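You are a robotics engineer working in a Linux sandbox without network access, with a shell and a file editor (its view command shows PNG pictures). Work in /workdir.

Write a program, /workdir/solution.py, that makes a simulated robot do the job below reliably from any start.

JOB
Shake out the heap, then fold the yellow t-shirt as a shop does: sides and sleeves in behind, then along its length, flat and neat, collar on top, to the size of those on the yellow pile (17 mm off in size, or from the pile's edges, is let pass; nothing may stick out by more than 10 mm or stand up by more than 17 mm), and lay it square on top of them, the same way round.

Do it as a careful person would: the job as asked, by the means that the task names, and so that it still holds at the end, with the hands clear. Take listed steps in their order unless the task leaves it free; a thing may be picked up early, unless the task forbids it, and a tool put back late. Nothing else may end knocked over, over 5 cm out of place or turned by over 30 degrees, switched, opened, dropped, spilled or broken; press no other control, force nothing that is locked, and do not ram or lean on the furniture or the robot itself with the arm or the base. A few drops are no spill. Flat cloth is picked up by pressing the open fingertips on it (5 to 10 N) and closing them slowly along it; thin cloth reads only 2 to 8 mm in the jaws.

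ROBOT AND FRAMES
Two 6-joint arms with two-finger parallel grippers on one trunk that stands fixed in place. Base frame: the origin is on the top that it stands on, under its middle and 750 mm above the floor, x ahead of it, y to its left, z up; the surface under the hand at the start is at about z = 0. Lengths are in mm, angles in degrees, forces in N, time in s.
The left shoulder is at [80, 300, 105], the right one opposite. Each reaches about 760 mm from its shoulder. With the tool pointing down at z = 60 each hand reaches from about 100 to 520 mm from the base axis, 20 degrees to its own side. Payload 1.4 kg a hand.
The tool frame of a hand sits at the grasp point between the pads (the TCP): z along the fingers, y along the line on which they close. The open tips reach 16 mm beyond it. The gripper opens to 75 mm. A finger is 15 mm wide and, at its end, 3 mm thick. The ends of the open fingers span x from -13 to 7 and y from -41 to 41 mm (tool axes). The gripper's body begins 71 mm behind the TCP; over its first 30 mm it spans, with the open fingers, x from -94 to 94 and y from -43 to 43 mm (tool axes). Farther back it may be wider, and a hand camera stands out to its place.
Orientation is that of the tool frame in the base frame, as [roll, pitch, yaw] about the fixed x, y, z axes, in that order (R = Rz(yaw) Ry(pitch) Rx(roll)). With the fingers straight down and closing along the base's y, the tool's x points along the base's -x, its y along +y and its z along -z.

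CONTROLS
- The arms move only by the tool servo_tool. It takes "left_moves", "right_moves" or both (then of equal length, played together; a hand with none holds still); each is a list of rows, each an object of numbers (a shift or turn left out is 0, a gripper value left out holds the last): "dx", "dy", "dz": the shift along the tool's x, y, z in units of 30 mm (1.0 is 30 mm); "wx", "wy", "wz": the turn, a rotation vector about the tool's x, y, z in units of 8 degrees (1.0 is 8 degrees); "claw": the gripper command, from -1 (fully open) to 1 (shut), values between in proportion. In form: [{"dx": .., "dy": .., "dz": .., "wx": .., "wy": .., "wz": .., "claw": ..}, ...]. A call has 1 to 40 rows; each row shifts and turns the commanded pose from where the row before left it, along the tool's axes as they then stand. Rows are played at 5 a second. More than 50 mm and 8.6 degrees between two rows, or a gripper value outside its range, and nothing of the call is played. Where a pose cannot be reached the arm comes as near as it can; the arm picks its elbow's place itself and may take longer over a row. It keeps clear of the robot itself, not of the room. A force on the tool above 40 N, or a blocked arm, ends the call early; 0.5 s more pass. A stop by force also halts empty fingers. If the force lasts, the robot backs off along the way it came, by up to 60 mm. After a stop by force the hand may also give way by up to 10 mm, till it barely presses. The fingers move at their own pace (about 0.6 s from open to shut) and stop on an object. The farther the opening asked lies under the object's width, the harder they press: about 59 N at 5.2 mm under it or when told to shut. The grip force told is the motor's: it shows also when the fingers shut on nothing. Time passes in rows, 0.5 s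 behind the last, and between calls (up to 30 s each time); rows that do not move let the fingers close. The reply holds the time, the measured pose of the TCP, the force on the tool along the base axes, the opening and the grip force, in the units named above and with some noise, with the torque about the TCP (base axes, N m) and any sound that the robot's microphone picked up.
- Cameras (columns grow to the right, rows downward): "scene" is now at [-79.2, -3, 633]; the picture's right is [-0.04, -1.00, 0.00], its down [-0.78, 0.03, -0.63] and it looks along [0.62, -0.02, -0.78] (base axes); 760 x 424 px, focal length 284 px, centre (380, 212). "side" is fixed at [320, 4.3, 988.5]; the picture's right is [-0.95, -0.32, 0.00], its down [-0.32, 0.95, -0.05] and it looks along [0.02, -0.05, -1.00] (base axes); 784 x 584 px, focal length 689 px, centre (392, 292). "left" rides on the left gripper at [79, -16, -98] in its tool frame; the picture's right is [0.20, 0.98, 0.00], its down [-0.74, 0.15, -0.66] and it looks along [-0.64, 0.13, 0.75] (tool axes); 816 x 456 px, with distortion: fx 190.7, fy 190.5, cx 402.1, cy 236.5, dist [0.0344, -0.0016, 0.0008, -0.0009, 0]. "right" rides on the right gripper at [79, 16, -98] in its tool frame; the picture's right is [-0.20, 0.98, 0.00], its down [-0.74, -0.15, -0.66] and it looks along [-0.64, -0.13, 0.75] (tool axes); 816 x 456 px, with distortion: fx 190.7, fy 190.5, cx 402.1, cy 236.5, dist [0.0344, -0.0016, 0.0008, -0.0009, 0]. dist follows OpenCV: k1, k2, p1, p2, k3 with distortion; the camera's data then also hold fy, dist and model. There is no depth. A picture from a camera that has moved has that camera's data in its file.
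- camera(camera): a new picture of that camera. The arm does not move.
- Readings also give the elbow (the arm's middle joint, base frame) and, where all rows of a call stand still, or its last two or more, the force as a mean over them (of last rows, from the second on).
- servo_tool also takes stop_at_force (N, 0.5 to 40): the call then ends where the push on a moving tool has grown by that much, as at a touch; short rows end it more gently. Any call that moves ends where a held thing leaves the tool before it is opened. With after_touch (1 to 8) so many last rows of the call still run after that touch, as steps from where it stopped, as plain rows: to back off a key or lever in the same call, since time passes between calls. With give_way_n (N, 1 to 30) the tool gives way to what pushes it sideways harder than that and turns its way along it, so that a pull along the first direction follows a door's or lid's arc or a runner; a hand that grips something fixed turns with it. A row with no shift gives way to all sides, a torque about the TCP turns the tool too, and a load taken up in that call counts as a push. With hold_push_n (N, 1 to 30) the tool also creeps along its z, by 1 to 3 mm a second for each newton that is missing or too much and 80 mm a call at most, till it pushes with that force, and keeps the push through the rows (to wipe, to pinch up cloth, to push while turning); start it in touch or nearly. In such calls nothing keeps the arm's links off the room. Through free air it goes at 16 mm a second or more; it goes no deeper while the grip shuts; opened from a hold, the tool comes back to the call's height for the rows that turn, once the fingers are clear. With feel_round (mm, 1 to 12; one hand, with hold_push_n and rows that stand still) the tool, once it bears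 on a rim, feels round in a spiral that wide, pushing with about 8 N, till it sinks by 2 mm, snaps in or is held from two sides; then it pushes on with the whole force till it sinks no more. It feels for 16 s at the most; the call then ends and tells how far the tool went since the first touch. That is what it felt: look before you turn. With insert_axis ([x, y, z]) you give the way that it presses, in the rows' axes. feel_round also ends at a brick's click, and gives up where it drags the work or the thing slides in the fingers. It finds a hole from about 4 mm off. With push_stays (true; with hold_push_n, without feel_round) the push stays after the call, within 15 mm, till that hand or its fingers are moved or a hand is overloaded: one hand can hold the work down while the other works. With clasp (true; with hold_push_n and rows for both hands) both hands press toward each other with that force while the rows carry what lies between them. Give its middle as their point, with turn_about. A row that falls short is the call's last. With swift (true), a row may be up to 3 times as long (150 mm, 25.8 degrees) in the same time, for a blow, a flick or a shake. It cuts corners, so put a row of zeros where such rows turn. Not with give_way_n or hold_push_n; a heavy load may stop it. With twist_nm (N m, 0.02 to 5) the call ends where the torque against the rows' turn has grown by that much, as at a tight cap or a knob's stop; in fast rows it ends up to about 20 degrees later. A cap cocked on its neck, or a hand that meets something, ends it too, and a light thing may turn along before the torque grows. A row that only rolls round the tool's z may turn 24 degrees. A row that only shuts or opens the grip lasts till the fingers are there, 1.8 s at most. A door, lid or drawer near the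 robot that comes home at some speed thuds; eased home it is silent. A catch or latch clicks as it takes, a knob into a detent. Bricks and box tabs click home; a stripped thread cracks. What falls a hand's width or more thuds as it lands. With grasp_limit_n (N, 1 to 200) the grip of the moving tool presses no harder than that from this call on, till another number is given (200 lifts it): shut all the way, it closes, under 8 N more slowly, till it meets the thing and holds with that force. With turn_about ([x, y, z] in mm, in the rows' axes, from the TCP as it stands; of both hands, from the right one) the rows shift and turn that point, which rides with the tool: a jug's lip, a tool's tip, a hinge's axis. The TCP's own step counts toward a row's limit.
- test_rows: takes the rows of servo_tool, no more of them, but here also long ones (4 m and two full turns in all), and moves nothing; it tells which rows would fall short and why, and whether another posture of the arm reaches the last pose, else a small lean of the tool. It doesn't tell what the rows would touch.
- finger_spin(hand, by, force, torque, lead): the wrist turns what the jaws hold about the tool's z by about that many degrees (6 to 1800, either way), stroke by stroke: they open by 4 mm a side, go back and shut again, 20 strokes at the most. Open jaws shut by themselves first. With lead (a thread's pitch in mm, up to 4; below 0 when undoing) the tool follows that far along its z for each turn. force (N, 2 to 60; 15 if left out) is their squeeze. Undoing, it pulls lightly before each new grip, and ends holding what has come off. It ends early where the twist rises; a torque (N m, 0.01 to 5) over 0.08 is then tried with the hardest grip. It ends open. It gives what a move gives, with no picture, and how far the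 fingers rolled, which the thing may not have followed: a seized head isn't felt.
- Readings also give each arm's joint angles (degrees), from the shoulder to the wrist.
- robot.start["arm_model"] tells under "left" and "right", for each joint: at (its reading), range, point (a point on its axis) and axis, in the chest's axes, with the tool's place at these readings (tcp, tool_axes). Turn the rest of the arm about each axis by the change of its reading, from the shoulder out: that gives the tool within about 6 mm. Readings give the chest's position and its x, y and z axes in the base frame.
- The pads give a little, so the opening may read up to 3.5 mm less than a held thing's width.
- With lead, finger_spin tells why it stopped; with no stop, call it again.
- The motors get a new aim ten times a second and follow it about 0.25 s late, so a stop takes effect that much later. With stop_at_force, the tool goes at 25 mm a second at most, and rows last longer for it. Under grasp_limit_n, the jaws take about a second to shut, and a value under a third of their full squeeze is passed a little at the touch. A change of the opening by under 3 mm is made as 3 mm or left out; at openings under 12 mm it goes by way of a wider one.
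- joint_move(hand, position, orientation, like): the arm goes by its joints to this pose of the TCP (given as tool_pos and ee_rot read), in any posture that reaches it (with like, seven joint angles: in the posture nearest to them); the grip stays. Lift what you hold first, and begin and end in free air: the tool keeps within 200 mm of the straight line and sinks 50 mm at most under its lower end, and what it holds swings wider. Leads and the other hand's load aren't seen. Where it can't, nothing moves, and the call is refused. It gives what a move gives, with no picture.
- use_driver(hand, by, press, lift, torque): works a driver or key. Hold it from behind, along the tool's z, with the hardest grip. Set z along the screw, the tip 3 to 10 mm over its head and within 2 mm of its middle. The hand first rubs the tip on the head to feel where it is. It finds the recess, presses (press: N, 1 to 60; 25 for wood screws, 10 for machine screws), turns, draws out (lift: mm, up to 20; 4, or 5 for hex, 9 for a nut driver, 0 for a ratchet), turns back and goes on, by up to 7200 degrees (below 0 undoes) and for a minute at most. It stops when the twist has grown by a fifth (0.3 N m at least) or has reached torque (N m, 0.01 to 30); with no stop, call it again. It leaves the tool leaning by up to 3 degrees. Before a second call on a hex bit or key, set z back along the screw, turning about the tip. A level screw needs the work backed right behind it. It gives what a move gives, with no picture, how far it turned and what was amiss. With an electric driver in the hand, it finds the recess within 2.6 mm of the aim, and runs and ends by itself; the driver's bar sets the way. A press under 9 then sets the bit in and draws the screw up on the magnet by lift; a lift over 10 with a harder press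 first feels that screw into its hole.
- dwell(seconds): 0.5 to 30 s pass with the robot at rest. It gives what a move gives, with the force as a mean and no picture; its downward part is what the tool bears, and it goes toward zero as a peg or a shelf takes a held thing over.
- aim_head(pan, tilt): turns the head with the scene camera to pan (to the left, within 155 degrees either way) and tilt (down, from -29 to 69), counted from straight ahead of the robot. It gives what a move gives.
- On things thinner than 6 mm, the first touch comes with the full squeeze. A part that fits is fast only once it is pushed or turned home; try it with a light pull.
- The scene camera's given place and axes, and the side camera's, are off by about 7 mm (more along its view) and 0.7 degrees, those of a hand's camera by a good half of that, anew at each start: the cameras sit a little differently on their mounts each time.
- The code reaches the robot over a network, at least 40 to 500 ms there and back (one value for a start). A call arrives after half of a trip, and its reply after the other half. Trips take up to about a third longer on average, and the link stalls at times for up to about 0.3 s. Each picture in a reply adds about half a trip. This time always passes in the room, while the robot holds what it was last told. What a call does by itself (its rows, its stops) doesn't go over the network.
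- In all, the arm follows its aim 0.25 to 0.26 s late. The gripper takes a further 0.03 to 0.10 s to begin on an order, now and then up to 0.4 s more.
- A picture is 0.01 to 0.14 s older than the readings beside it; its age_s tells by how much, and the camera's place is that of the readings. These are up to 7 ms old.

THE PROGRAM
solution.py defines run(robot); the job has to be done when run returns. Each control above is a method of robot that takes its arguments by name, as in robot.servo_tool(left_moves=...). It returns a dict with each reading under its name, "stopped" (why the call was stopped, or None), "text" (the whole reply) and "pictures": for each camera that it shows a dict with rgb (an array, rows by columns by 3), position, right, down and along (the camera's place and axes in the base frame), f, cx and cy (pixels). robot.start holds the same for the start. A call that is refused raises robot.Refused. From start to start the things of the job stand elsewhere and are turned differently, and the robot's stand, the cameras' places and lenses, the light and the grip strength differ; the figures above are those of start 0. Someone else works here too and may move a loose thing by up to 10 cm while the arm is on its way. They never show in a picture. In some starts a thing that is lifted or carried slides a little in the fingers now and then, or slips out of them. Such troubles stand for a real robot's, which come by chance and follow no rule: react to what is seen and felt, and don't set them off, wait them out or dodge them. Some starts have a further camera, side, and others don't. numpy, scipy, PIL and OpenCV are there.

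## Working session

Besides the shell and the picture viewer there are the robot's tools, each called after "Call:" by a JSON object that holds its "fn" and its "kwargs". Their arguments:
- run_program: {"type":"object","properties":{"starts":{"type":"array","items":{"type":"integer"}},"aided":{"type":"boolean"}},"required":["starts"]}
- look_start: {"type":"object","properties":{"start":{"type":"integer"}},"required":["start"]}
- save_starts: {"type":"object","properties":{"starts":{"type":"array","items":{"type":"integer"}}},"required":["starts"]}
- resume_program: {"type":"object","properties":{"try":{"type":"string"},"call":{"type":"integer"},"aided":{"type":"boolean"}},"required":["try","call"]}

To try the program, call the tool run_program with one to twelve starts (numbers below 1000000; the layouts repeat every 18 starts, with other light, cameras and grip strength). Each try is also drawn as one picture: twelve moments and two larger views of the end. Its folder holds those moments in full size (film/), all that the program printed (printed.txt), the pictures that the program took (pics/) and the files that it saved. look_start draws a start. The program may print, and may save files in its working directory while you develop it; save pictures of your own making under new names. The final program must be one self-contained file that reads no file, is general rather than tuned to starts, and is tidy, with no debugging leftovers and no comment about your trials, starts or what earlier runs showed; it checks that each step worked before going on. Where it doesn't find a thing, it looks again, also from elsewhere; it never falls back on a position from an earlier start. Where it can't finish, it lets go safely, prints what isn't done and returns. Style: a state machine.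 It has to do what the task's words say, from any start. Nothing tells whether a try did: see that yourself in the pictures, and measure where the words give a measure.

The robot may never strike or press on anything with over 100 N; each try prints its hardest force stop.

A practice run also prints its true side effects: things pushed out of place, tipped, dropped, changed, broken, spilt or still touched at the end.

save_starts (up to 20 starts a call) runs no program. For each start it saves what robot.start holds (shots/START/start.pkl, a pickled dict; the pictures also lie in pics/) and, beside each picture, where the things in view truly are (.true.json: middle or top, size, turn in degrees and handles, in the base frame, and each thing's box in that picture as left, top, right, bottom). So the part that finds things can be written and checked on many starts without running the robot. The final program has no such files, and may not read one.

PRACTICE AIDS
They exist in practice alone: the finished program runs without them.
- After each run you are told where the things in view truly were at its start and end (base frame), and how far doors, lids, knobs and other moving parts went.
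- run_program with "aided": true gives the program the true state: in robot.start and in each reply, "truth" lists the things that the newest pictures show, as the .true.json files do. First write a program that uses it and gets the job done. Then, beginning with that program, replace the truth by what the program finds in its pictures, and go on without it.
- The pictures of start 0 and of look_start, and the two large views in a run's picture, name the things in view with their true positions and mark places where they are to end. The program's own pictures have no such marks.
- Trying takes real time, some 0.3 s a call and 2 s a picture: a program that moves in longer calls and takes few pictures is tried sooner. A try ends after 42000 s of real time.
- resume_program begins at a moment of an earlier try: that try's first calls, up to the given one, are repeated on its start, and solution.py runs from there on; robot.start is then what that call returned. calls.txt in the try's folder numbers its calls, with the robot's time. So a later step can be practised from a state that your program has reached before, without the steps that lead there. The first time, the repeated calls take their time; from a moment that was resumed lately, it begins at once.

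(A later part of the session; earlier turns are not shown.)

```bash
cd /workdir; sed -n 280,322p src/e_job.py; cat src/c_vision.py
```

```text
        grid = raster((CUFF - 15, CUFF + 95), (0.0, 170.0), 1.0) * [1, side]
        reach = (side * grid[..., 1] * view.shows(view.cloth, raised(self.shirt.place(grid), 8.0))).max(1)
        log('=   side', side, I(reach[::10]))
        return np.percentile(reach, 80) + SPRING_BACK - PILE_HALF[1]

    def fold_side(self):
        """Turns one side in, by its cuff and its corner of the hem together, and draws its shoulder in."""
        at_cuff, ends = self.sides_open[0], {}
        side = SIDE[at_cuff]
        outward = side * direction(self.shirt.heading + 90)
        for hand, spot in self.take(self.cuff_and_corner).items():
            u, v = self.shirt.local(spot.xy)
            flap = side * v - (PILE_HALF[1] + FOLD_ALLOWANCE + TAPER * (u - CUFF))
            place = self.shirt.place([u + (-10 if hand == at_cuff else 0), v - 2 * side * flap])
            ends[hand] = at(place + self.offset[hand], 28.0), spot.att + at(18 * outward, 0.0)
        self.arms.move(self.arcs(ends, 0.92))
        self.check_grip(HANDS)
        drawn, pull = 0.0, at(-2.0 * outward - direction(self.shirt.heading), 0.0)
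        while (excess := min(self.shoulder_excess(side), 10, 20 - drawn)) > 2:
            self.arms.move([Leg(self.shifted([at_cuff], excess * pull), pace=20)])
            drawn += excess
        self.arms.move(self.smooth_off(bearing(-outward)) + [self.rest()])
        self.sides_open.pop(0)
        return self.fold_side if self.sides_open else self.fold_length

    def inside_edges(self, shape, low, high, inset, most_lean):
        """The places across a shape, so far inside its side edges, for two hands that face each other; sets their lean."""
        across = {hand: side * max(side * shape.edge(1, side, low, high)[0] - inset, 60) for hand, side in SIDE.items()}
        apart = across["left"] - across["right"] + min(self.offset["left"][1] - self.offset["right"][1], 0)
        self.lean = np.clip(30 + 0.7 * (68 - apart / 2), 26, most_lean)
        return {hand: v + SIDE[hand] * max(55 - apart / 2, 0) for hand, v in across.items()}

    def hem_ends(self, scene):
        """The spots on the hem of the strip, in the middle of the sides that are turned in on it."""
        strip = Spread(scene, self.shirt, 8.0)
        log('=   strip', I([strip.length, strip.half, strip.frame.heading]), I(strip.frame.origin), [I([strip.shape.edge(1, side, u, u + 50)[0] for side in (1, -1)]) for u in (10, 110, 210, 320)])
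        misfit = np.array([strip.shape.width(u, u + 50) for u in (110, 210, 320)]) + 2 * (SPRING_BACK - PILE_HALF[1])
        if misfit.max() > 22 or misfit.min() < -30 or misfit[1:].mean() < -15:
            raise Spoilt("the sides are not folded in as they should be")
        self.shirt, self.chest, self.steps_done = strip.frame, strip.shape.width(245, 295), 2
        heading, places = strip.frame.heading, {}
        for hand, v in self.inside_edges(strip.shape, 14, 50, 20.0, 42.0).items():
            places[hand] = strip.frame.place([strip.shape.edge(0, -1, *sorted([v - 24 * SIDE[hand], v]))[0] + 10, v])


# ------------------------------------------------------------------ seeing

PILE_TOP, STACK_TOP, RIM_TOP = 46.0, 69.0, 22.0
# Half of the length and of the width.
PILE_HALF, TRAY_HALF = np.array([114.5, 94.5]), np.array([140.0, 118.0])


class Frame:
    """A place on the table with a heading: u runs along the heading, v to its left."""

    def __init__(self, origin, heading=0.0):
        self.origin, self.heading = np.array(origin[:2], float), float(heading)

    def place(self, uv):
        return self.origin + np.asarray(uv, float) @ turn2(self.heading).T

    def local(self, xy):
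        return (np.asarray(xy, float)[..., :2] - self.origin) @ turn2(self.heading)

    def point(self, u, v, z):
        return at(self.place([u, v]), z)

    def moved(self, u, v, turn=0.0):
        return Frame(self.place([u, v]), self.heading + turn)

    def near(self, other, distance, turn):
        return np.linalg.norm(self.origin - other.origin) < distance and abs(wrap(self.heading - other.heading)) < turn

    def box(self, half_length, half_width):
        return self.place(np.array([[1, 1], [1, -1], [-1, -1], [-1, 1]]) * [half_length, half_width])


BASE = Frame((0, 0))


def raster(first, second, step):
    return np.stack(np.meshgrid(np.arange(*first, step), np.arange(*second, step), indexing="ij"), -1)


def raised(xy, z):
    return np.concatenate([xy, np.broadcast_to(z, xy.shape[:-1])[..., None]], -1)


def pieces(mask, least=1):
    """The connected pieces of a mask, the largest first."""
    labels, _ = ndimage.label(mask)
    sizes = np.bincount(labels.ravel())[1:]
    return [labels == k + 1 for k in np.argsort(-sizes)[:8] if sizes[k] >= least]


class View:
    """A picture, sorted by colour into yellow cloth (with its print), wood and dark things."""

    def __init__(self, picture):
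        self.picture = picture
        self.position = np.array(picture["position"], float)
        self.axes = np.array([picture["right"], picture["down"], picture["along"]], float)
        rgb = cv2.GaussianBlur(picture["rgb"][..., :3].astype(np.float32), (0, 0), 0.7) + 6
        warmth, redness = np.log(rgb[..., 0] / rgb[..., 2]), np.log(rgb[..., 0] / rgb[..., 1])
        self.light = rgb.mean(-1)
        vivid = warmth[warmth > 0.85]
        level = np.clip(np.median(vivid) - 0.33, 0.6, 0.9) if vivid.size > 300 else 0.72
        yellow = ndimage.binary_opening((warmth > level) & (redness < 0.6 * warmth), np.ones((2, 2)))
        self.wood = (warmth > level - 0.55) & (warmth < level - 0.1) & (redness < 0.3 * warmth + 0.04)
        if yellow.any():
            sheen = (warmth > level - 0.24) & (redness > np.median(redness[yellow]) - 0.09) & (redness < 0.6 * warmth)
            yellow = ndimage.binary_dilation(yellow, iterations=4, mask=sheen)
        self.dark = (warmth < level - 0.45) & (self.light < 0.8 * np.median(self.light[self.wood | yellow]))
        self.print = np.zeros_like(yellow)
        for hole in pieces(ndimage.binary_fill_holes(yellow) & ~yellow, 30):
            white = np.median(self.light[hole]) > 0.85 * np.median(self.light[yellow])
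            with_blue = np.median(warmth[hole]) - warmth[hole].min() > 0.3
            self.print |= hole & white & with_blue
        self.cloth = yellow | self.print

    def pixels(self, points):
        p = self.picture
        x, y, z = np.moveaxis((points - self.position) @ self.axes.T, -1, 0)
        x, y = x / np.maximum(z, 1e-3), y / np.maximum(z, 1e-3)
        k1, k2, p1, p2, k3 = p["dist"] if p.get("dist") is not None else np.zeros(5)
        r2 = np.minimum(x * x + y * y, 9.0)
        scale = 1 + r2 * (k1 + r2 * (k2 + r2 * k3))
        u = p["cx"] + p["f"] * (x * scale + 2 * p1 * x * y + p2 * (r2 + 2 * x * x))
        v = p["cy"] + (p.get("fy") or p["f"]) * (y * scale + p1 * (r2 + 2 * y * y) + 2 * p2 * x * y)
        return np.where((z > 1)[..., None], np.clip(np.stack([u, v], -1) - 0.5, -9e3, 9e3), -9e3).astype(np.float32)

    def sample(self, image, points):
        pixels = self.pixels(points).reshape(len(points), -1, 2)
        return cv2.remap(image.astype(np.float32), pixels, None, cv2.INTER_LINEAR).reshape(points.shape[:-1])

    def shows(self, mask, points):
        return self.sample(mask, points) > 0.5

    def covers(self, points):
        return self.shows(np.ones_like(self.light), points)

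    def plainness(self, points):
        """1 where cloth without a print shows, -1 elsewhere."""
        return 2 * self.sample(self.cloth & ~self.print, points) - 1

    def ignore(self, points):
        """Takes no cloth from the part of the picture that these points span."""
        if ((points - self.position) @ self.axes[2]).min() > 20:
            spanned = np.zeros(self.light.shape, np.uint8)
            cv2.fillConvexPoly(spanned, cv2.convexHull(np.round(self.pixels(points)).astype(np.int32)), 1)
            self.cloth, self.print = self.cloth & (spanned == 0), self.print & (spanned == 0)


class HandView(View):
    """A picture of a hand's camera, with the place of that hand's fingers."""

    def __init__(self, picture, tcp, frame, opening):
        super().__init__(picture)
        self.eye, self.frame, self.opening = (self.position - tcp) @ frame, frame, opening

    def covers(self, points):
        rays = (points - self.position) @ self.frame
        crossing = self.eye + rays * ((7.0 - self.eye[0]) / np.minimum(rays[..., 0], -1e-3))[..., None]
        out, back = abs(crossing[..., 1]) - self.opening / 2, TIP - crossing[..., 2]
        hidden = (back > -7) & (out < 9 + 0.8 * back) & ((out > -7 - 0.1 * back) | (back > 50))
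        return super().covers(points) & ~hidden


class Shape:
    """A silhouette as a mask on a raster, with ways to measure its outline."""

    def __init__(self, mask, grid, marked=None):
        self.mask, self.grid = mask, grid
        self.step = grid[1, 0, 0] - grid[0, 0, 0]
        self.points = grid[mask]
        self.area = len(self.points) * self.step ** 2
        self.marks = grid[mask & marked] if marked is not None else grid[:0, 0]
        self.print_area = len(self.marks) * self.step ** 2

    def extent(self, axis):
        return self.points[:, axis].min(), self.points[:, axis].max()

    def tip(self, way, depth=4.0):
        """The point that lies farthest in a direction."""
        along = self.points @ unit(way)
        outer = self.points[along > along.max() - depth]
        middle = outer[np.argmin(np.linalg.norm(outer - np.median(outer, 0), axis=1))]
        return middle + (along.max() - middle @ unit(way)) * unit(way)

    def core(self):
        """The middle of the part that lies deepest inside."""
        depth = ndimage.distance_transform_edt(np.pad(self.mask, 1))[1:-1, 1:-1]
        return self.grid[pieces(depth > 0.6 * depth.max())[0]].mean(0)

    def inward(self, point, reach=45.0):
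        """The direction from a point of the outline into the cloth near it."""
        return unit(self.points[np.linalg.norm(self.points - point, axis=1) < reach].mean(0) - point)

    def border(self, axis, sign, low, high):
        """The outermost points along an axis, for the stretch of the other axis from low to high."""
        mask, grid = (self.mask, self.grid) if axis == 1 else (self.mask.T, self.grid.swapaxes(0, 1))
        mask, grid = (mask[:, ::-1], grid[:, ::-1]) if sign > 0 else (mask, grid)
        lines = np.flatnonzero(mask.any(1) & (grid[:, 0, 1 - axis] >= low) & (grid[:, 0, 1 - axis] <= high))
        if len(lines) < 3:
            raise Trouble("an edge is not where it was expected")
        return grid[lines, mask[lines].argmax(1)] + sign * self.step / 2 * np.eye(2)[axis]

    def edge(self, axis, sign, low, high):
        """A straight edge: its place at the middle of the stretch, and its slope."""
        points = self.border(axis, sign, low, high)
        along, across = points[:, 1 - axis] - (low + high) / 2, points[:, axis]
        half = len(points) // 2
        slope = np.median((across[-half:] - across[:half]) / (along[-half:] - along[:half]))
        return float(np.median(across - slope * along)), float(slope)

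    def width(self, low, high):
        return self.edge(1, 1, low, high)[0] - self.edge(1, -1, low, high)[0]

    def bulge(self, axis, sign, low, high):
        """How far anything sticks out of a straight edge."""
        place, slope = self.edge(axis, sign, low, high)
        points = self.border(axis, sign, low - 30, high + 30)
        line = place + np.clip(slope, -0.07, 0.07) * (points[:, 1 - axis] - (low + high) / 2)
        return (sign * (points[:, axis] - line)).max()


class Drape(Shape):
    """The silhouette of cloth that hangs from a height, as v and z, and the straight line that its lower edge follows."""

    def __init__(self, mask, grid, marked, top):
        super().__init__(mask, grid, marked)
        self.top = top

        def band(tilt, low, high):
            v, z = ((self.points - [0, top]) @ turn2(tilt)).T
            bottom = np.percentile(z, 0.3)
            return v[(z >= bottom + low) & (z < bottom + high)], -bottom

        self.tilt = max(np.arange(-40.0, 41.0, 2.0), key=lambda tilt: len(band(tilt, 0, 32)[0]))
        edge, self.depth = band(self.tilt, 0, 32)
        self.breadth = 6.0 * len(np.unique(np.round(edge / 6)))
        self.middle = (edge.min() + edge.max()) / 2
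        self.overhang = np.ptp(band(self.tilt, 0, 110)[0]) - self.breadth

    def depths(self):
        """How far down the cloth reaches, at some places near its middle."""
        return np.array([self.top - self.points[abs(self.points[:, 0] - v) < 8, 1].min(initial=self.top)
                         for v in np.arange(-100, 101, 40)])

    def print_depth(self):
        """How far down the print hangs, or None where it does not show."""
        return self.top - self.marks[:, 1].mean() if self.print_area > 2000 else None


def lying(view, frame, u_range, v_range, heights=(4.0,), step=2.0, least=3000.0):
    """The largest piece of cloth in a part of a frame; of a thick thing, what shows at all the heights."""
    grid = raster(u_range, v_range, step)
    mask = np.all([view.shows(view.cloth, raised(frame.place(grid), z)) for z in heights], 0)
    found = pieces(mask, least / step ** 2)
    if not found:
        raise Trouble("no cloth is seen on the table")
    return Shape(found[0], grid, view.shows(view.print, raised(frame.place(grid), max(heights))))


def hanging(view, frame, v_range, top):
    """The cloth that hangs in the upright plane u = 0 of a frame, as v and height."""
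    grid = raster(v_range, (-40.0, top), 3.0)
    points = raised(frame.place(grid[..., :1] * [0, 1]), grid[..., 1])
    found = [piece for piece in pieces(view.shows(view.cloth, points), 400) if grid[piece][:, 1].max() > top - 90]
    if not found:
        raise Trouble("no cloth hangs from the hand")
    return Drape(found[0], grid, view.shows(view.print, points), top)


def table_edges(views):
    """The four edges of the table top, each as its outward normal and its distance from the origin."""
    grid = raster((-900.0, 900.0), (-900.0, 900.0), 6.0)
    radius, floor = np.linalg.norm(grid, axis=-1), raised(grid, 0.0)
    seen = np.any([view.covers(floor) for view in views], 0) & (radius < 900)
    wood = ndimage.binary_opening(np.any([view.shows(view.wood, floor) for view in views], 0) & seen, np.ones((5, 5)))
    top = np.any([piece & (radius[piece].min() < 480) for piece in pieces(wood, 300)] + [radius < 20], 0)
    rim = top & ~ndimage.binary_erosion(top) & ndimage.binary_erosion(seen, iterations=3)
    if rim.sum() < 100:
        raise Trouble("the table top is not seen")

    def edge_along(heading):
        inner, outer = np.percentile(grid[top][::5] @ direction(heading), [93, 100])
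        counts, bins = np.histogram(grid[rim] @ direction(heading), np.arange(inner, outer + 16, 4))
        counts = np.convolve(counts, [1, 1, 1], "same")
        return counts.max(), bins[counts.argmax()] + 5 if counts.max() > 25 else outer

    heading = max(np.arange(-60.0, 30.0), key=lambda angle: sum(edge_along(angle + 90 * k)[0] ** 2 for k in range(4)))
    return [(direction(heading + 90 * k), float(edge_along(heading + 90 * k)[1])) for k in range(4)]


class Folded:
    """A folded shirt: its frame (at its middle, heading from the collar to the fold), length and width."""

    def __init__(self, view, frame, heights):
        for _ in range(3):
            shape = lying(view, frame, (-170, 170), (-150, 150), heights, 1.5)
            (near, far), (right, left) = shape.extent(0), shape.extent(1)
            middle = (left + right) / 2
            sides = [shape.edge(1, sign, 0.7 * near + 0.3 * far, 0.1 * near + 0.9 * far) for sign in (1, -1)]
            fold = shape.edge(0, 1, middle - 0.33 * (left - right), middle + 0.33 * (left - right))
            self.length, self.width = fold[0] - near, sides[0][0] - sides[1][0]
            turn = np.degrees(np.arctan(np.median([sides[0][1], sides[1][1], -fold[1]])))
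            frame = frame.moved((fold[0] + near) / 2, (sides[0][0] + sides[1][0]) / 2, turn)
        self.frame, self.shape = frame, shape


class Spread:
    """A shirt that lies with its hem toward the robot: its frame (at the hem's middle), length and half width."""

    def __init__(self, view, frame, height=4.0):
        for _ in range(3):
            shape = lying(view, frame, (-70, 520), (-290, 290), (height,))
            hem = shape.edge(0, -1, -55, 55)[0]
            (left, left_slope), (right, right_slope) = (shape.edge(1, sign, hem + 40, hem + 220) for sign in (1, -1))
            self.length, self.half = shape.extent(0)[1] - hem, (left - right) / 2
            turn = np.degrees(np.arctan((left_slope + right_slope) / 2))
            frame = frame.moved(hem + 130, (left + right) / 2, turn).moved(-130, 0)
        self.frame, self.shape = frame, lying(view, frame, (-70, 520), (-290, 290), (height,))


def pile_guess(view, top):
    """The rough frame of the yellow pile: the piece of cloth with a print on it and a dark tray round it."""
    grid = raster((0.0, 760.0), (-760.0, 760.0), 4.0)
    cloth = view.shows(view.cloth, raised(grid, top - 4)) & view.shows(view.cloth, raised(grid, RIM_TOP))
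    dark, marked = view.shows(view.dark, raised(grid, RIM_TOP)), view.shows(view.print, raised(grid, top))
    for piece in pieces(cloth, 25000 / 16):
        away = ndimage.distance_transform_edt(~piece) * 4
        if dark[(away > 6) & (away < 18)].mean() > 0.37 and (piece & marked).sum() > 80:
            middle, _, angle = cv2.minAreaRect(grid[piece].astype(np.float32))
            fold_way = bearing(grid[piece & marked].mean(0) - middle)
            return Frame(middle, fold_way + wrap(4 * (angle - fold_way)) / 4)
    return None
```

```bash
cd /workdir; cat src/b_motion.py; cat devx.py; cat ed.py
```

```text
# ------------------------------------------------------------------ moving

OPEN_GAP = 75.0
EXTRA_LEAN = np.arange(-30.0, 116.0, 5.0)
EXTRA_TWIST = np.arange(-48.0, 49.0, 8.0)
SLACK_WANTED, GAP_WANTED = 7.0, 18.0
DETOURS = ((130.0, 20.0), (200.0, 60.0), (60.0, 110.0))


class Trouble(Exception):
    """A step did not work; the state machine looks afresh."""


class Blocked(Trouble):
    """The arms have no clear way for a move."""


class Goal:
    """Where a hand is to be at the end of a leg. What is None stays; a firm attitude is not to be bent."""

    def __init__(self, pos=None, att=None, gap=None, firm=False, by=(0.0, 0.0, 0.0)):
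        self.pos, self.att, self.gap, self.firm, self.by = pos, att, gap, firm, by

    def pose_from(self, pos, att):
        return (pos if self.pos is None else self.pos) + self.by, att if self.att is None else self.att


class Leg:
    """A straight piece of a move, for one or both hands, at so many mm a row. A free leg may take a detour."""

    def __init__(self, goals, pace=46.0, rows=1, free=False):
        self.goals, self.pace, self.rows, self.free = goals, pace, rows, free


def radial(hand, pos):
    return unit(np.asarray(pos)[..., :2] - shoulder(hand)[:2])


def rows_needed(track, pace):
    """For each step of a track, the share of a row that its shift or its turn takes."""
    frames = tool_frame(track[:, 3:5], track[:, 5])
    turns = np.linalg.norm(rotation_vector(np.swapaxes(frames[:-1], 1, 2) @ frames[1:]), axis=1)
    return np.maximum(np.linalg.norm(np.diff(track[:, :3], axis=0), axis=1) / pace, turns / 8.3)


class Arms:
    """Plans and plays moves in the base frame, and keeps track of the commanded poses."""

    def __init__(self, robot):
        self.robot = robot
        self.reading = robot.start
        self.pos, self.att, self.gap = {}, {}, {}
        self.walls = []
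        for hand in HANDS:
            self.adopt_reading(hand)

    def tcp(self, hand):
        return np.array(self.reading[hand + "_tool_pos"], float)

    def frame(self, hand):
        return Rotation.from_euler("xyz", self.reading[hand + "_ee_rot"], degrees=True).as_matrix()

    def opening(self, hand):
        return self.reading[hand + "_finger_gap"]

    def squeeze(self, hand):
        return self.reading[hand + "_grip_force"]

    def lag(self, hand):
        return np.linalg.norm(self.tcp(hand) - self.pos[hand])

    def adopt_reading(self, hand):
        self.pos[hand], self.att[hand] = self.tcp(hand), attitude_of(self.frame(hand))
        self.gap[hand] = min(self.opening(hand), OPEN_GAP) if self.opening(hand) > 14 else 0.0

    def strain(self, hand, pos, frame, other=None):
        """How far poses fall short of the wanted room to the joint limits, the robot and the room; 0 is fine."""
        slack, balls = solve_arm(hand, pos, frame)
        gap = body_gap(hand, balls)
        if other is not None:
            gap = np.minimum(gap, ball_gap(balls, other))
        gap = np.minimum(gap, (balls[..., 3:, 2] - BALL_RADII[3:]).min(-1))
        for normal, offset in self.walls:
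            gap = np.minimum(gap, (offset - balls[..., :2] @ normal - np.minimum(BALL_RADII, 56)).min(-1))
        return np.maximum(np.maximum((SLACK_WANTED - slack) / SLACK_WANTED, (GAP_WANTED - gap) / GAP_WANTED), 0)

    def leaned_clear(self, hand, pos, att, way):
        """The attitude with the least lean added in a direction that leaves the arm clear."""
        leans = np.arange(0, 120, 2.5)
        swings = att[:2] + leans[:, None] * way
        strain = self.strain(hand, pos, tool_frame(swings, np.full(len(leans), att[2])))
        return np.append(swings[np.argmin(strain + 2e-3 * leans)], att[2])

    def goal(self, hand, pos):
        """A goal at which the hand leans away from its shoulder, the more the higher it is."""
        return Goal(pos, attitude(bearing(radial(hand, pos)), max(0.21 * (pos[2] - 105), 10.0)))

    def stance(self, wishes, play=45.0):
        """For hands that are to pinch at (place, heading, swing): the nearest clear attitudes with level fingertips."""
        turns, leans = (a.ravel() for a in np.meshgrid(np.linspace(-play, play, 19), np.arange(-10.0, 51.0, 5.0)))
        options = []
        for hand, (xy, heading, swing) in wishes.items():
            atts = np.array([attitude(heading + turn, lean) for turn, lean in zip(turns, leans)]) + at(swing, 0.0)
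            frames = tool_frame(atts[:, :2], atts[:, 2])
            strain = np.max([self.strain(hand, at(xy, z), frames) for z in (TIP, 55.0)], 0)
            cost = 12 * strain + 12 * strain ** 2 + (turns / 30) ** 2 + (leans / 30) ** 2
            best = np.argsort(cost)[:170]
            options.append((atts[best], cost[best], solve_arm(hand, at(xy, TIP), frames[best])[1]))
        if len(options) == 1:
            return dict(zip(wishes, options[0][0]))
        (atts, cost, balls), (other_atts, other_cost, other_balls) = options
        crowding = np.maximum(1.4 - ball_gap(balls[:, None], other_balls) / GAP_WANTED, 0)
        total = cost[:, None] + other_cost + 12 * crowding + 12 * crowding ** 2
        first, second = np.unravel_index(total.argmin(), total.shape)
        return dict(zip(wishes, (atts[first], other_atts[second])))

    def sample(self, legs, start):
        """Cuts legs into short steps: for each hand the positions, the attitudes wished and their firmness."""
        hands = [hand for hand in HANDS if any(hand in leg.goals for leg in legs)]
        track = {hand: [np.concatenate([*start[hand], [1.0]])] for hand in hands}
        ends = []
        for leg in legs:
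            last, new = {hand: track[hand][-1] for hand in hands}, {}
            for hand in hands:
                goal = leg.goals.get(hand, Goal(firm=last[hand][6] > 0))
                new[hand] = np.concatenate([*goal.pose_from(last[hand][:3], last[hand][3:6]), [float(goal.firm)]])
                if not goal.firm:
                    new[hand][3:6] = self.leaned_clear(hand, new[hand][:3], new[hand][3:6], radial(hand, new[hand]))
                was, now = (bearing(radial(hand, row[:3])) for row in (last[hand], new[hand]))
                new[hand][5] = last[hand][5] + wrap(now - was) + wrap(new[hand][5] - now) - wrap(last[hand][5] - was)
            steps = int(max(max(np.linalg.norm(new[hand][:3] - last[hand][:3]) / 14,
                                np.linalg.norm(new[hand][3:6] - last[hand][3:6]) / 7) for hand in hands)) + 1
            for hand in hands:
                rows = np.linspace(last[hand], new[hand], steps + 1)[1:]
                rows[:-1, 6] = min(last[hand][6], new[hand][6]) if len(ends) else 0.0
                track[hand].extend(rows)
            ends.append(len(track[hands[0]]) - 1)
        return {hand: np.array(rows) for hand, rows in track.items()}, ends

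    def ease(self, hand, track, other):
        """Leans and twists the hand along a track, as little as will keep the arm clear."""
        pos, att = track[:, :3], track[:, 3:6]
        if self.strain(hand, pos, tool_frame(att[:, :2], att[:, 2]), other)[1:].max() == 0:
            return att
        out = radial(hand, pos)
        swing = att[:, None, None, :2] + EXTRA_LEAN[:, None, None] * out[:, None, None, :]
        frames = tool_frame(swing, att[:, None, None, 2] + EXTRA_TWIST).astype(np.float32)
        strain = self.strain(hand, pos[:, None, None, :], frames, None if other is None else other[:, None, None])
        bent = (EXTRA_LEAN[:, None] / 40) ** 2 + (EXTRA_TWIST / 25) ** 2
        cost = 40 * strain + 60 * strain ** 2 + bent * (1 + 3000 * track[:, 6, None, None])
        total, moves = cost[0] + 1e6 * bent, []
        shifts = [(i, j) for i in (0, -1, 1) for j in (0, -1, 1)]
        for step_cost in cost[1:]:
            padded = np.pad(total, 1, constant_values=1e12)
            options = np.stack([padded[1 + i:1 + i + bent.shape[0], 1 + j:1 + j + bent.shape[1]]
                                + 0.3 * (abs(i) + abs(j)) for i, j in shifts])
            moves.append(options.argmin(0))
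            total = options.min(0) + step_cost
        cells = [np.array(np.unravel_index(total.argmin(), total.shape))]
        for move in moves[::-1]:
            cells.append(cells[-1] + shifts[move[tuple(cells[-1])]])
        cells = np.array(cells[::-1])
        extra = np.stack([EXTRA_LEAN[cells[:, 0]], EXTRA_TWIST[cells[:, 1]]], -1)
        loose = np.flatnonzero(track[:-1, 6] == 0)
        extra[loose] = (extra[loose - 1] + 2 * extra[loose] + extra[loose + 1]) / 4
        return att + np.column_stack([extra[:, :1] * out, extra[:, 1]])

    def plan(self, legs, start=None):
        """Returns the tracks of the hands that move, the steps at which the legs end, and the worst strain."""
        start = start or {hand: (self.pos[hand], self.att[hand]) for hand in HANDS}
        tracks, ends = self.sample(legs, start)

        def arm_along(hand):
            if hand not in tracks:
                pos, att = start[hand]
                return np.repeat(solve_arm(hand, pos, tool_frame(att[:2], att[2]))[1][None], ends[-1] + 1, 0)
            track = tracks[hand]
            return solve_arm(hand, track[:, :3], tool_frame(track[:, 3:5], track[:, 5]))[1]

        for order, hand in enumerate(tracks):
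            other = None if order == 0 and len(tracks) == 2 else arm_along(OTHER[hand])
            tracks[hand][:, 3:6] = self.ease(hand, tracks[hand], other)
        worst = 0.0
        for hand, track in tracks.items():
            strain = self.strain(hand, track[:, :3], tool_frame(track[:, 3:5], track[:, 5]), arm_along(OTHER[hand]))
            worst = max(worst, float(np.where(strain > strain[0], strain, np.minimum(strain, 0.9))[1:].max()))
        return tracks, ends, worst

    def with_detours(self, legs, ahead, above):
        """The legs with a waypoint put into each free one, ahead of and above its end that is nearer the arm's base."""
        places, result = {hand: (self.pos[hand], self.att[hand]) for hand in HANDS}, []
        for leg in legs:
            ends = {hand: goal.pose_from(*places[hand]) for hand, goal in leg.goals.items()}
            if leg.free:
                nearer = {hand: min(places[hand], end, key=lambda pose: np.linalg.norm(pose[0] - shoulder(hand)))
                          for hand, end in ends.items()}
                result.append(Leg({hand: Goal(pos + [ahead, 0, above], att) for hand, (pos, att) in nearer.items()}))
            result.append(leg)
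            places.update(ends)
        return result

    def move(self, legs, **options):
        tracks, ends, strain = self.plan(legs)
        direct = legs
        for detour in DETOURS if any(leg.free for leg in legs) else ():
            if strain > 0.6:
                longer = self.with_detours(direct, *detour)
                plan = self.plan(longer)
                if plan[2] < strain:
                    legs, (tracks, ends, strain) = longer, plan
        if strain > 1.3:
            raise Blocked("no clear way for the arm")
        poses, gaps = {hand: [] for hand in tracks}, dict(self.gap)
        first = 0
        for leg, last in zip(legs, ends):
            effort = np.max([rows_needed(track[first:last + 1], leg.pace) for track in tracks.values()], 0)
            clock = np.concatenate([[0], np.cumsum(effort + 1e-6)])
            count = max(leg.rows, int(np.ceil(clock[-1] - 1e-3)))
            for hand, track in tracks.items():
                was, wanted = gaps[hand], leg.goals.get(hand, Goal()).gap
                gaps[hand] = was if wanted is None else wanted
                for share in np.arange(1, count + 1) / count:
                    pose = np.array([np.interp(share * clock[-1], clock, track[first:last + 1, k]) for k in range(6)])
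                    poses[hand].append((pose[:3], pose[3:], was + share * (gaps[hand] - was)))
            first = last
        self.play(poses, **options)

    def rows(self, hand, poses):
        pos, frame, rows = self.pos[hand], tool_frame(self.att[hand][:2], self.att[hand][2]), []
        for next_pos, att, gap in poses:
            next_frame = tool_frame(att[:2], att[2])
            values = [*frame.T @ (next_pos - pos) / 30, *rotation_vector(frame.T @ next_frame) / 8, 1 - 2 * gap / OPEN_GAP]
            rows.append({key: float(value) for key, value in zip(("dx", "dy", "dz", "wx", "wy", "wz", "claw"), values)})
            pos, frame = next_pos, next_frame
        return rows

    def play(self, poses, **options):
        """Takes hands through poses, each a position, an attitude and an opening; goes on after a row that falls short."""
        played, count = 0, len(next(iter(poses.values())))
        while played < count:
            moves = {hand + "_moves": self.rows(hand, poses[hand][played:played + 40]) for hand in poses}
            self.reading = self.robot.servo_tool(**moves, **options)
            if self.reading["stopped"]:
                for hand in poses:
                    self.adopt_reading(hand)
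                raise Trouble("a move was stopped")
            short = re.search(r"out of reach.*?rows? (\d+)", self.reading["text"])
            played = min(played + (int(short[1]) if short else 40), count)
            for hand in poses:
                self.pos[hand], self.att[hand], self.gap[hand] = poses[hand][played - 1]
            if any(self.lag(hand) > (45 if self.pos[hand][2] < 70 else 14 if short else 38) for hand in poses):
                raise Trouble("a move ended short of its goal")

    def realign(self, hand):
        """Sends a hand that stands free to the pose that is kept for it here, should it be elsewhere."""
        if self.lag(hand) > 9:
            frame = Rotation.from_matrix(tool_frame(self.att[hand][:2], self.att[hand][2]))
            self.reading = self.robot.joint_move(hand=hand, position=self.pos[hand].tolist(),
                                                 orientation=frame.as_euler("xyz", degrees=True).tolist(),
                                                 like=self.reading[hand + "_joint angles"])
import json, time, os, builtins, glob, pickle, traceback
for _f in sorted(glob.glob('/workdir/src/[a-z]_*.py')): exec(compile(open(_f).read(),_f,'exec'))
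np.set_printoptions(precision=1, suppress=True, linewidth=200)
def log(*a):
    with open('log.txt','a') as f: builtins.print(*a,file=f)
def variant(): return int(os.getcwd().split('start')[-1].split('_')[0])
def I(v): return np.round(v).astype(int).tolist()
class Spy:
    """logs every call of the robot"""
    def __init__(s,robot): s._r=robot; s.start=robot.start; s.Refused=robot.Refused; s.t0=time.time(); s.truth=robot.start.get('truth'); s.tag=''; s.arms=None; s.n=0; s.cpu=0; s.t=0
    def thing(s,name):
        for t in s.truth or []:
            if t['name']==name: return t
    def shirt(s): return s.thing('yellow t-shirt')
    def __getattr__(s,name):
        f=getattr(s._r,name)
        def g(**k):
            cpu=time.process_time()-s.cpu; r=f(**k); s.n+=1; s.cpu=time.process_time(); s.t=r.get('t',s.t)
            if r.get('truth'): s.truth=r['truth']
            o=f" #{s.n} [{time.time()-s.t0:.0f}s t={r.get('t','')}] {'' if name=='servo_tool' else name} {k.get('camera','')}{s.tag} {r['stopped'] or ''}"; s.tag=''
            if name=='servo_tool':
                for h in HANDS:
                    if h+'_moves' in k:
                        p=np.array(r[h+'_tool_pos']); o+=f" | {h[0]}{len(k[h+'_moves'])} {I(p)}"+(f" e{I(p-s.arms.pos[h])} a{I(s.arms.att[h])}" if s.arms else '')+f" F{I(r[h+'_wrist_force'])} g{r[h+'_finger_gap']}/{r[h+'_grip_force']:.0f}"
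                ex=[l for l in r['text'].split('\n') if not l.startswith(('stops so far','t:','left_','right_','chest','head pan','left joints allow','right joints allow'))]
                if ex: o+="\n   >> "+" / ".join(ex)[:400]
            t=s.shirt()
            if t and name=='camera' and k['camera'] in ('scene','side'): o+=f" {I(t['own_corners'])} n{I(t['neck'])} open {t['lies_open']} top {t['top_z']}"
            log(o.replace(', ',',')); return r
        return g
def slot(n):
    """a distinct number for each of the runs started together"""
    for i in range(n):
        try:
            os.close(os.open(f'/workdir/slots/{i}',os.O_CREAT|os.O_EXCL)); return i
        except FileExistsError: pass
    return 0

class Stop(Exception): pass
SIDE_AFTER=('check_spread','fold_length','flatten','check_folded','check_stack')
class Dev(Job):
    """the job with logging; stops before a named state or after so many troubles"""
    stop_at=None; max_troubles=3; limit=330; unfold_limit=1e9
    def __init__(s,robot):
        r=Spy(robot); super().__init__(r); r.arms=s.arms; s.r=r; s.troubles=0
    def step(s,state):
        n=state.__name__; log(f'= {n} t={s.r.t} #{s.r.n}')
        if n in SIDE_AFTER: s.side()
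        if n in ('check_folded','check_stack','fold_length','return_tray'): s.truths()
        if n==s.stop_at or s.r.t>s.limit or (s.r.t>s.unfold_limit and n in ('hang','trade','grab_heap')): raise Stop()
        return state()
    def truths(s):
        for t in s.r.truth or []:
            if 'yellow' in t['name'] or 'tray' in t['name']: log('    TRUTH',json.dumps({k:v for k,v in t.items() if k!='box'}))
    def side(s):
        try: s.r.camera(camera='side')
        except s.r.Refused: pass
    def top(s):
        s.r.camera(camera='scene'); t=s.r.shirt(); return t and (t['top_z'],I(np.array(t['corners'])[:,2]))
    def peek(s,hands=False):
        s.side(); s.r.camera(camera='scene')
        if hands: s.r.camera(camera='left'); s.r.camera(camera='right')
    def recover(s,state,trouble,k):
        log('= TROUBLE',type(trouble).__name__,trouble,'| line',[f.name for f in traceback.extract_tb(trouble.__traceback__)][3:]); s.troubles+=1
        if s.troubles>=s.max_troubles: raise Stop()
        return super().recover(state,trouble,k)
    def look_at_hanging(s,hands):
        sh=super().look_at_hanging(hands); log(f'=   hang area {sh.area/1000:.0f}k print {sh.print_area:.0f} at {I(sh.marks.mean(0)) if len(sh.marks) else None} depths {I(sh.depths())} half {s.half_span:.0f} tilt/dep/w/over/mid {I([sh.tilt,sh.depth,sh.breadth,sh.overhang,sh.middle])}'); return sh
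    def match(s,hand,view,scene,spot):
        d=super().match(hand,view,scene,spot); log(f'    match {hand} {I(spot.xy)} offset {I(s.offset[hand])} level {s.level[hand]:.0f} moved {d:.0f}'); return d
    def go(s,first=None):
        if first: s.survey=getattr(s,first)
        try: s.run()
        except Stop: log('= STOP')
        except Exception: log('= CRASH',traceback.format_exc())
        log(f'= END t={s.r.t} real {time.time()-s.r.t0:.0f}')
def resumed(robot,pile=(337,-446,6)):
    j=Dev(robot); j.pile=Frame(pile[:2],pile[2]); j.pile_size=np.array([224,186.])
    j.edges=[(direction(a),o) for a,o in ((0,555),(90,425),(180,200),(-90,900))]; j.arms.walls=j.edges[1:3]
    return j
def guarded(f):
    def g(robot):
        try: f(robot)
        except Exception: log('= CRASH',traceback.format_exc())
    return g
def resumed_from(robot,run):
    """a Dev whose table edges and pile come from the pictures of an earlier run"""
    import sys; sys.path.insert(0,'/workdir')
    from vis import load
    j=Dev(robot); fs=sorted(glob.glob(f'/workdir/runs/{run}/pics/*_scene.png')); fs=[f for f in fs if '000_' not in f]
    it=iter(fs[:3]); j.look=lambda *a:View(load(next(it))); j.survey(); del j.look
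    n=sum(l.startswith('= park_tray') for l in open(f'/workdir/runs/{run}/log.txt'))
    for k,f in enumerate(fs[3:3+min(n,2)]):
        v=View(load(f)); g=pile_guess(v,PILE_TOP); found=Folded(v,g,(PILE_TOP-6,RIM_TOP)); j.pile=found.frame
        if k==0 and n>1: j.home=j.pile
    log('edges',[(round(bearing(e[0])),e[1]) for e in j.edges],'pile',I(j.pile.origin),round(j.pile.heading))
    return j
def resumed_at_pile(robot,run,which=0):
    """a Dev that knows the pile as the run's sight_pile saw it"""
    j=resumed_from(robot,run); from vis import load; from pics import listing
    d='/workdir/runs/'+run; A=[e for e in listing(d) if e[0]=='sight_pile']; A=[e for e in A if e[1]==sorted({e[1] for e in A})[which]]
    v=View(load([e for e in A if e[2]=='scene'][0][3])); j.pile=Folded(v,pile_guess(v,PILE_TOP),(PILE_TOP-6,RIM_TOP)).frame
    j.bare=Folded(View(load([e for e in A if e[2]=='right'][0][3])),j.pile,(PILE_TOP-13,))
    txt=open(d+'/log.txt').read().split('= sight_pile')[which+1].split('= stack')[0]; off,lev={},{}
    for h,o,l in re.findall(r'felt (\w+) (\[.*?\]) (\S+)',txt): off[h]=np.array(eval(o),float); lev[h]=float(l)
    j.on_pile=(off,lev); j.nudges=0; j.steps_done=3; j.pile_level=lev['right']; return j
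def in_pile(s):
    T=s.r.truth or []; t=s.r.shirt(); P=[p for p in T if p['name'].startswith('folded yellow')]
    if not t or not P: return None
    p=max(P,key=lambda t:t['centre'][2]); f=Frame(p['centre'],p['yaw']-90); c=np.array(t['corners']); c=np.c_[f.local(c),c[:,2]]
    c=c[np.argsort(2*(c[:,0]>0)+(c[:,1]<0))]
    return f"top {t['top_z']} corners {I(c)} neck {I(f.local(np.array(t['neck'])))} centre {I(f.local(np.array(t['centre'])))} pile {p['centre'][:2]} {p['yaw']}".replace(', ',',')
def _top(s):
    s.r.camera(camera='scene'); return in_pile(s)
Dev.top=_top
import re
def sub(f,a,b,n=1):
    s=open(f).read(); assert s.count(a)>=1,(f,a); 
    if n==1: assert s.count(a)==1,(f,a,s.count(a))
    open(f,'w').write(s.replace(a,b))
def between(f,a,b,new):
    s=open(f).read(); i=s.index(a); k=s.index(b,i+1); open(f,'w').write(s[:i]+new+s[k:])
A,B,C,D,E_=('src/a_arm.py','src/b_motion.py','src/c_vision.py','src/d_skills.py','src/e_job.py')
```

```bash
cd /workdir; grep -n "^=" runs/072_start266/log.txt | cut -c1-220 | tail -60; grep -n -B12 -A6 "TROUBLE" runs/072_start266/log.txt | cut -c1-330 | head -120
```

```text
35:=   hang area 23k print 0 at None depths [161, 194, 188, 149, 134, 0] half 0 tilt/dep/w/over/mid [32, 144, 168, 6, -94]
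45:= hang t=65.0 #36
50:=   hang area 34k print 0 at None depths [0, 0, 326, 362, 374, 356] half 0 tilt/dep/w/over/mid [-22, 326, 114, 63, 158]
60:= hang t=89.7 #47
65:=   hang area 49k print 0 at None depths [0, 460, 502, 487, 298, 0] half 0 tilt/dep/w/over/mid [32, 418, 84, 34, -256]
75:= stretch t=113.8 #58
85:=   hang area 53k print 0 at None depths [175, 178, 193, 166, 121, 106] half 219 tilt/dep/w/over/mid [38, 144, 312, 82, 10]
86:= choose_regrip t=124.4 #67
87:= trade t=124.4 #67
91:=   hang area 26k print 0 at None depths [168, 156, 249, 165, 141, 0] half 219 tilt/dep/w/over/mid [-40, 202, 132, 40, 77]
101:= stretch t=142.7 #77
107:=   hang area 69k print 5742 at [37, 381] depths [207, 219, 225, 228, 222, 231] half 137 tilt/dep/w/over/mid [-4, 223, 294, 60, 13]
108:= choose_regrip t=150.2 #82
109:= trade t=150.2 #82
113:=   hang area 39k print 0 at None depths [0, 250, 223, 226, 238, 223] half 137 tilt/dep/w/over/mid [6, 242, 180, 48, -4]
123:= stretch t=166.6 #92
132:=   hang area 43k print 0 at None depths [97, 118, 136, 142, 145, 142] half 202 tilt/dep/w/over/mid [-6, 139, 258, 127, 60]
133:= choose_regrip t=175.8 #100
134:= trade t=175.8 #100
138:=   hang area 30k print 0 at None depths [0, 176, 221, 200, 188, 149] half 202 tilt/dep/w/over/mid [-40, 181, 126, 121, 79]
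148:= stretch t=199.8 #110
157:=   hang area 85k print 0 at None depths [250, 256, 262, 268, 271, 277] half 203 tilt/dep/w/over/mid [-8, 263, 324, 11, 34]
158:= choose_regrip t=209.1 #118
159:= lay_lower_edge t=209.1 #118
160:=   lay from 190 370.31370849898474
162:= take_hem t=217.8 #119
174:=   hem half 149
179:=   hang area 107k print 5958 at [22, 226] depths [353, 371, 374, 377, 392, 395] half 153 tilt/dep/w/over/mid [-10, 372, 306, 48, 49]
180:= spread t=241.9 #130
183:= check_spread t=254.3 #132
187:=   spread [439, 161, 230, 206, 17] [150, -96]
188:= fold_side t=255.6 #135
190:=   cuff [270, 211]
191:=   crowding [0.0]
203:=   side 1.0 [90, 92, 96, 99, 100, 101, 100, 99, 98, 95, 90]
206:=   side 1.0 [84, 82, 82, 80, 84, 82, 86, 87, 84, 85, 82]
209:= TROUBLE Trouble a move was stopped | line ['move', 'play']
216:= take_hem t=284.2 #151
228:=   hem half 108
229:= stretch t=302.2 #158
234:=   hang area 87k print 6084 at [7, 245] depths [292, 325, 355, 361, 364, 331] half 118 tilt/dep/w/over/mid [-30, 311, 252, 54, 107]
235:= choose_regrip t=309.2 #162
236:= trade t=309.2 #162
240:=   hang area 51k print 0 at None depths [0, 339, 339, 351, 348, 336] half 118 tilt/dep/w/over/mid [0, 348, 186, 9, 22]
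250:= stretch t=331.9 #172
260:=   hang area 63k print 5778 at [-59, 409] depths [195, 204, 219, 240, 249, 177] half 222 tilt/dep/w/over/mid [-20, 215, 228, 98, 39]
261:= choose_regrip t=342.2 #181
262:= trade t=342.2 #181
266:=   hang area 33k print 0 at None depths [205, 262, 274, 262, 139, 0] half 222 tilt/dep/w/over/mid [-40, 233, 156, 40, 105]
276:= stretch t=366.2 #191
284:=   hang area 51k print 0 at None depths [73, 160, 232, 214, 196, 184] half 180 tilt/dep/w/over/mid [24, 205, 258, 11, 7]
285:= choose_regrip t=374.9 #198
286:= trade t=374.9 #198
290:=   hang area 23k print 0 at None depths [0, 70, 172, 205, 223, 0] half 180 tilt/dep/w/over/mid [-40, 142, 174, 53, 114]
300:= stretch t=393.3 #208
309:=   hang area 63k print 5418 at [88, 403] depths [98, 257, 254, 251, 248, 233] half 172 tilt/dep/w/over/mid [8, 251, 204, 28, -2]
310:= choose_regrip t=402.9 #216
311:= trade t=402.9 #216
312:= STOP
313:= END t=402.9 real 5925
197- #140 [3910s t=261.2]    | l5 [336,178,16] e[-10,-10,-30] a[1,-2,17] F[3,0,9] g29.7/0 | r5 [142,74,22] e[1,3,-28] a[-1,-5,17] F[2,2,10] g29.7/0
198-    match left [350, 177] offset [-15, 0] level -3 moved 0
199-    match right [147, 63] offset [-8, 8] level 2 moved 2
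200- #141 [3958s t=263.8]    | l3 [337,175,15] e[2,-2,11] a[1,-2,17] F[0,1,6] g2.3/60 | r3 [141,72,22] e[0,1,17] a[-1,-5,17] F[2,2,8] g2.2/60
201- #142 [4017s t=267.3]    | l14 [383,-16,30] e[50,-193,27] a[1,-2,17] F[-6,6,-3] g2.3/60 | r14 [176,-40,30] e[36,-108,23] a[-1,-5,17] F[0,0,2] g2.1/60
202- #143 [4019s t=] camera scene  [[187,-239,6],[134,-44,19],[361,9,12],[502,-166,1]] n[542,33,1] open 0.71 top 36.0
203-=   side 1.0 [90, 92, 96, 99, 100, 101, 100, 99, 98, 95, 90]
204- #144 [4039s t=268.4]    | l2 [380,-37,28] e[-3,-21,0] a[4,7,17] F[-5,5,-1] g2.3/60
205- #145 [4041s t=] camera scene  [[187,-239,6],[134,-44,19],[357,-4,20],[502,-166,1]] n[541,33,2] open 0.7 top 37.0
206-=   side 1.0 [84, 82, 82, 80, 84, 82, 86, 87, 84, 85, 82]
207- #146 [4144s t=276.9]   stopped in row 14 (left hand): the force on the tool passed its limit at 40 N (the readings are from after the stop) (hand on the other arm); the commanded pose is now the measured one | l20 [431,-80,168] e[51,-42,140] a[6,5,17] F[-5,4,-3] g22.3/0 | r20 [219,-61,140] e[45,-19,112] a[-6,12,17] F[1,2,1]
208-   >> stopped in row 14 (left hand): the force on the tool passed its limit at 40 N (the readings are from after the stop) (hand on the other arm); the commanded pose is now the measured one
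209:= TROUBLE Trouble a move was stopped | line ['move', 'play']
210- #147 [4145s t=278.3]    | l3 [427,-78,230] e[-3,3,63] a[34,-19,32] F[-2,1,-3] g30.3/0 | r3 [219,-62,201] e[0,-2,62] a[7,33,29] F[-2,-1,-2] g30.1/0
211- #148 [4147s t=279.9]   stopped in row 5 (left hand): the force on the tool passed its limit at 40 N (the readings are from after the stop) (hand on the other arm); the commanded pose is now the measured one | l11 [457,-58,259] e[27,22,26] a[34,-19,32] F[3,-3,3] g30.3/0 | r11 [233,-59,220] e[15,2,15] a[7,33,29] F[-2,0,0] g30
212-   >> stopped in row 5 (left hand): the force on the tool passed its limit at 40 N (the readings are from after the stop) (hand on the other arm); the commanded pose is now the measured one
213- #149 [4150s t=282.6]    | l10 [331,328,241] e[-126,386,-18] a[45,-21,37] F[2,-1,2] g30.3/0 | r10 [319,-329,232] e[86,-270,13] a[9,40,38] F[-3,0,-2] g30.1/0
214- #150 [4150s t=283.5] joint_move  
215- #151 [4151s t=284.2] joint_move  
```

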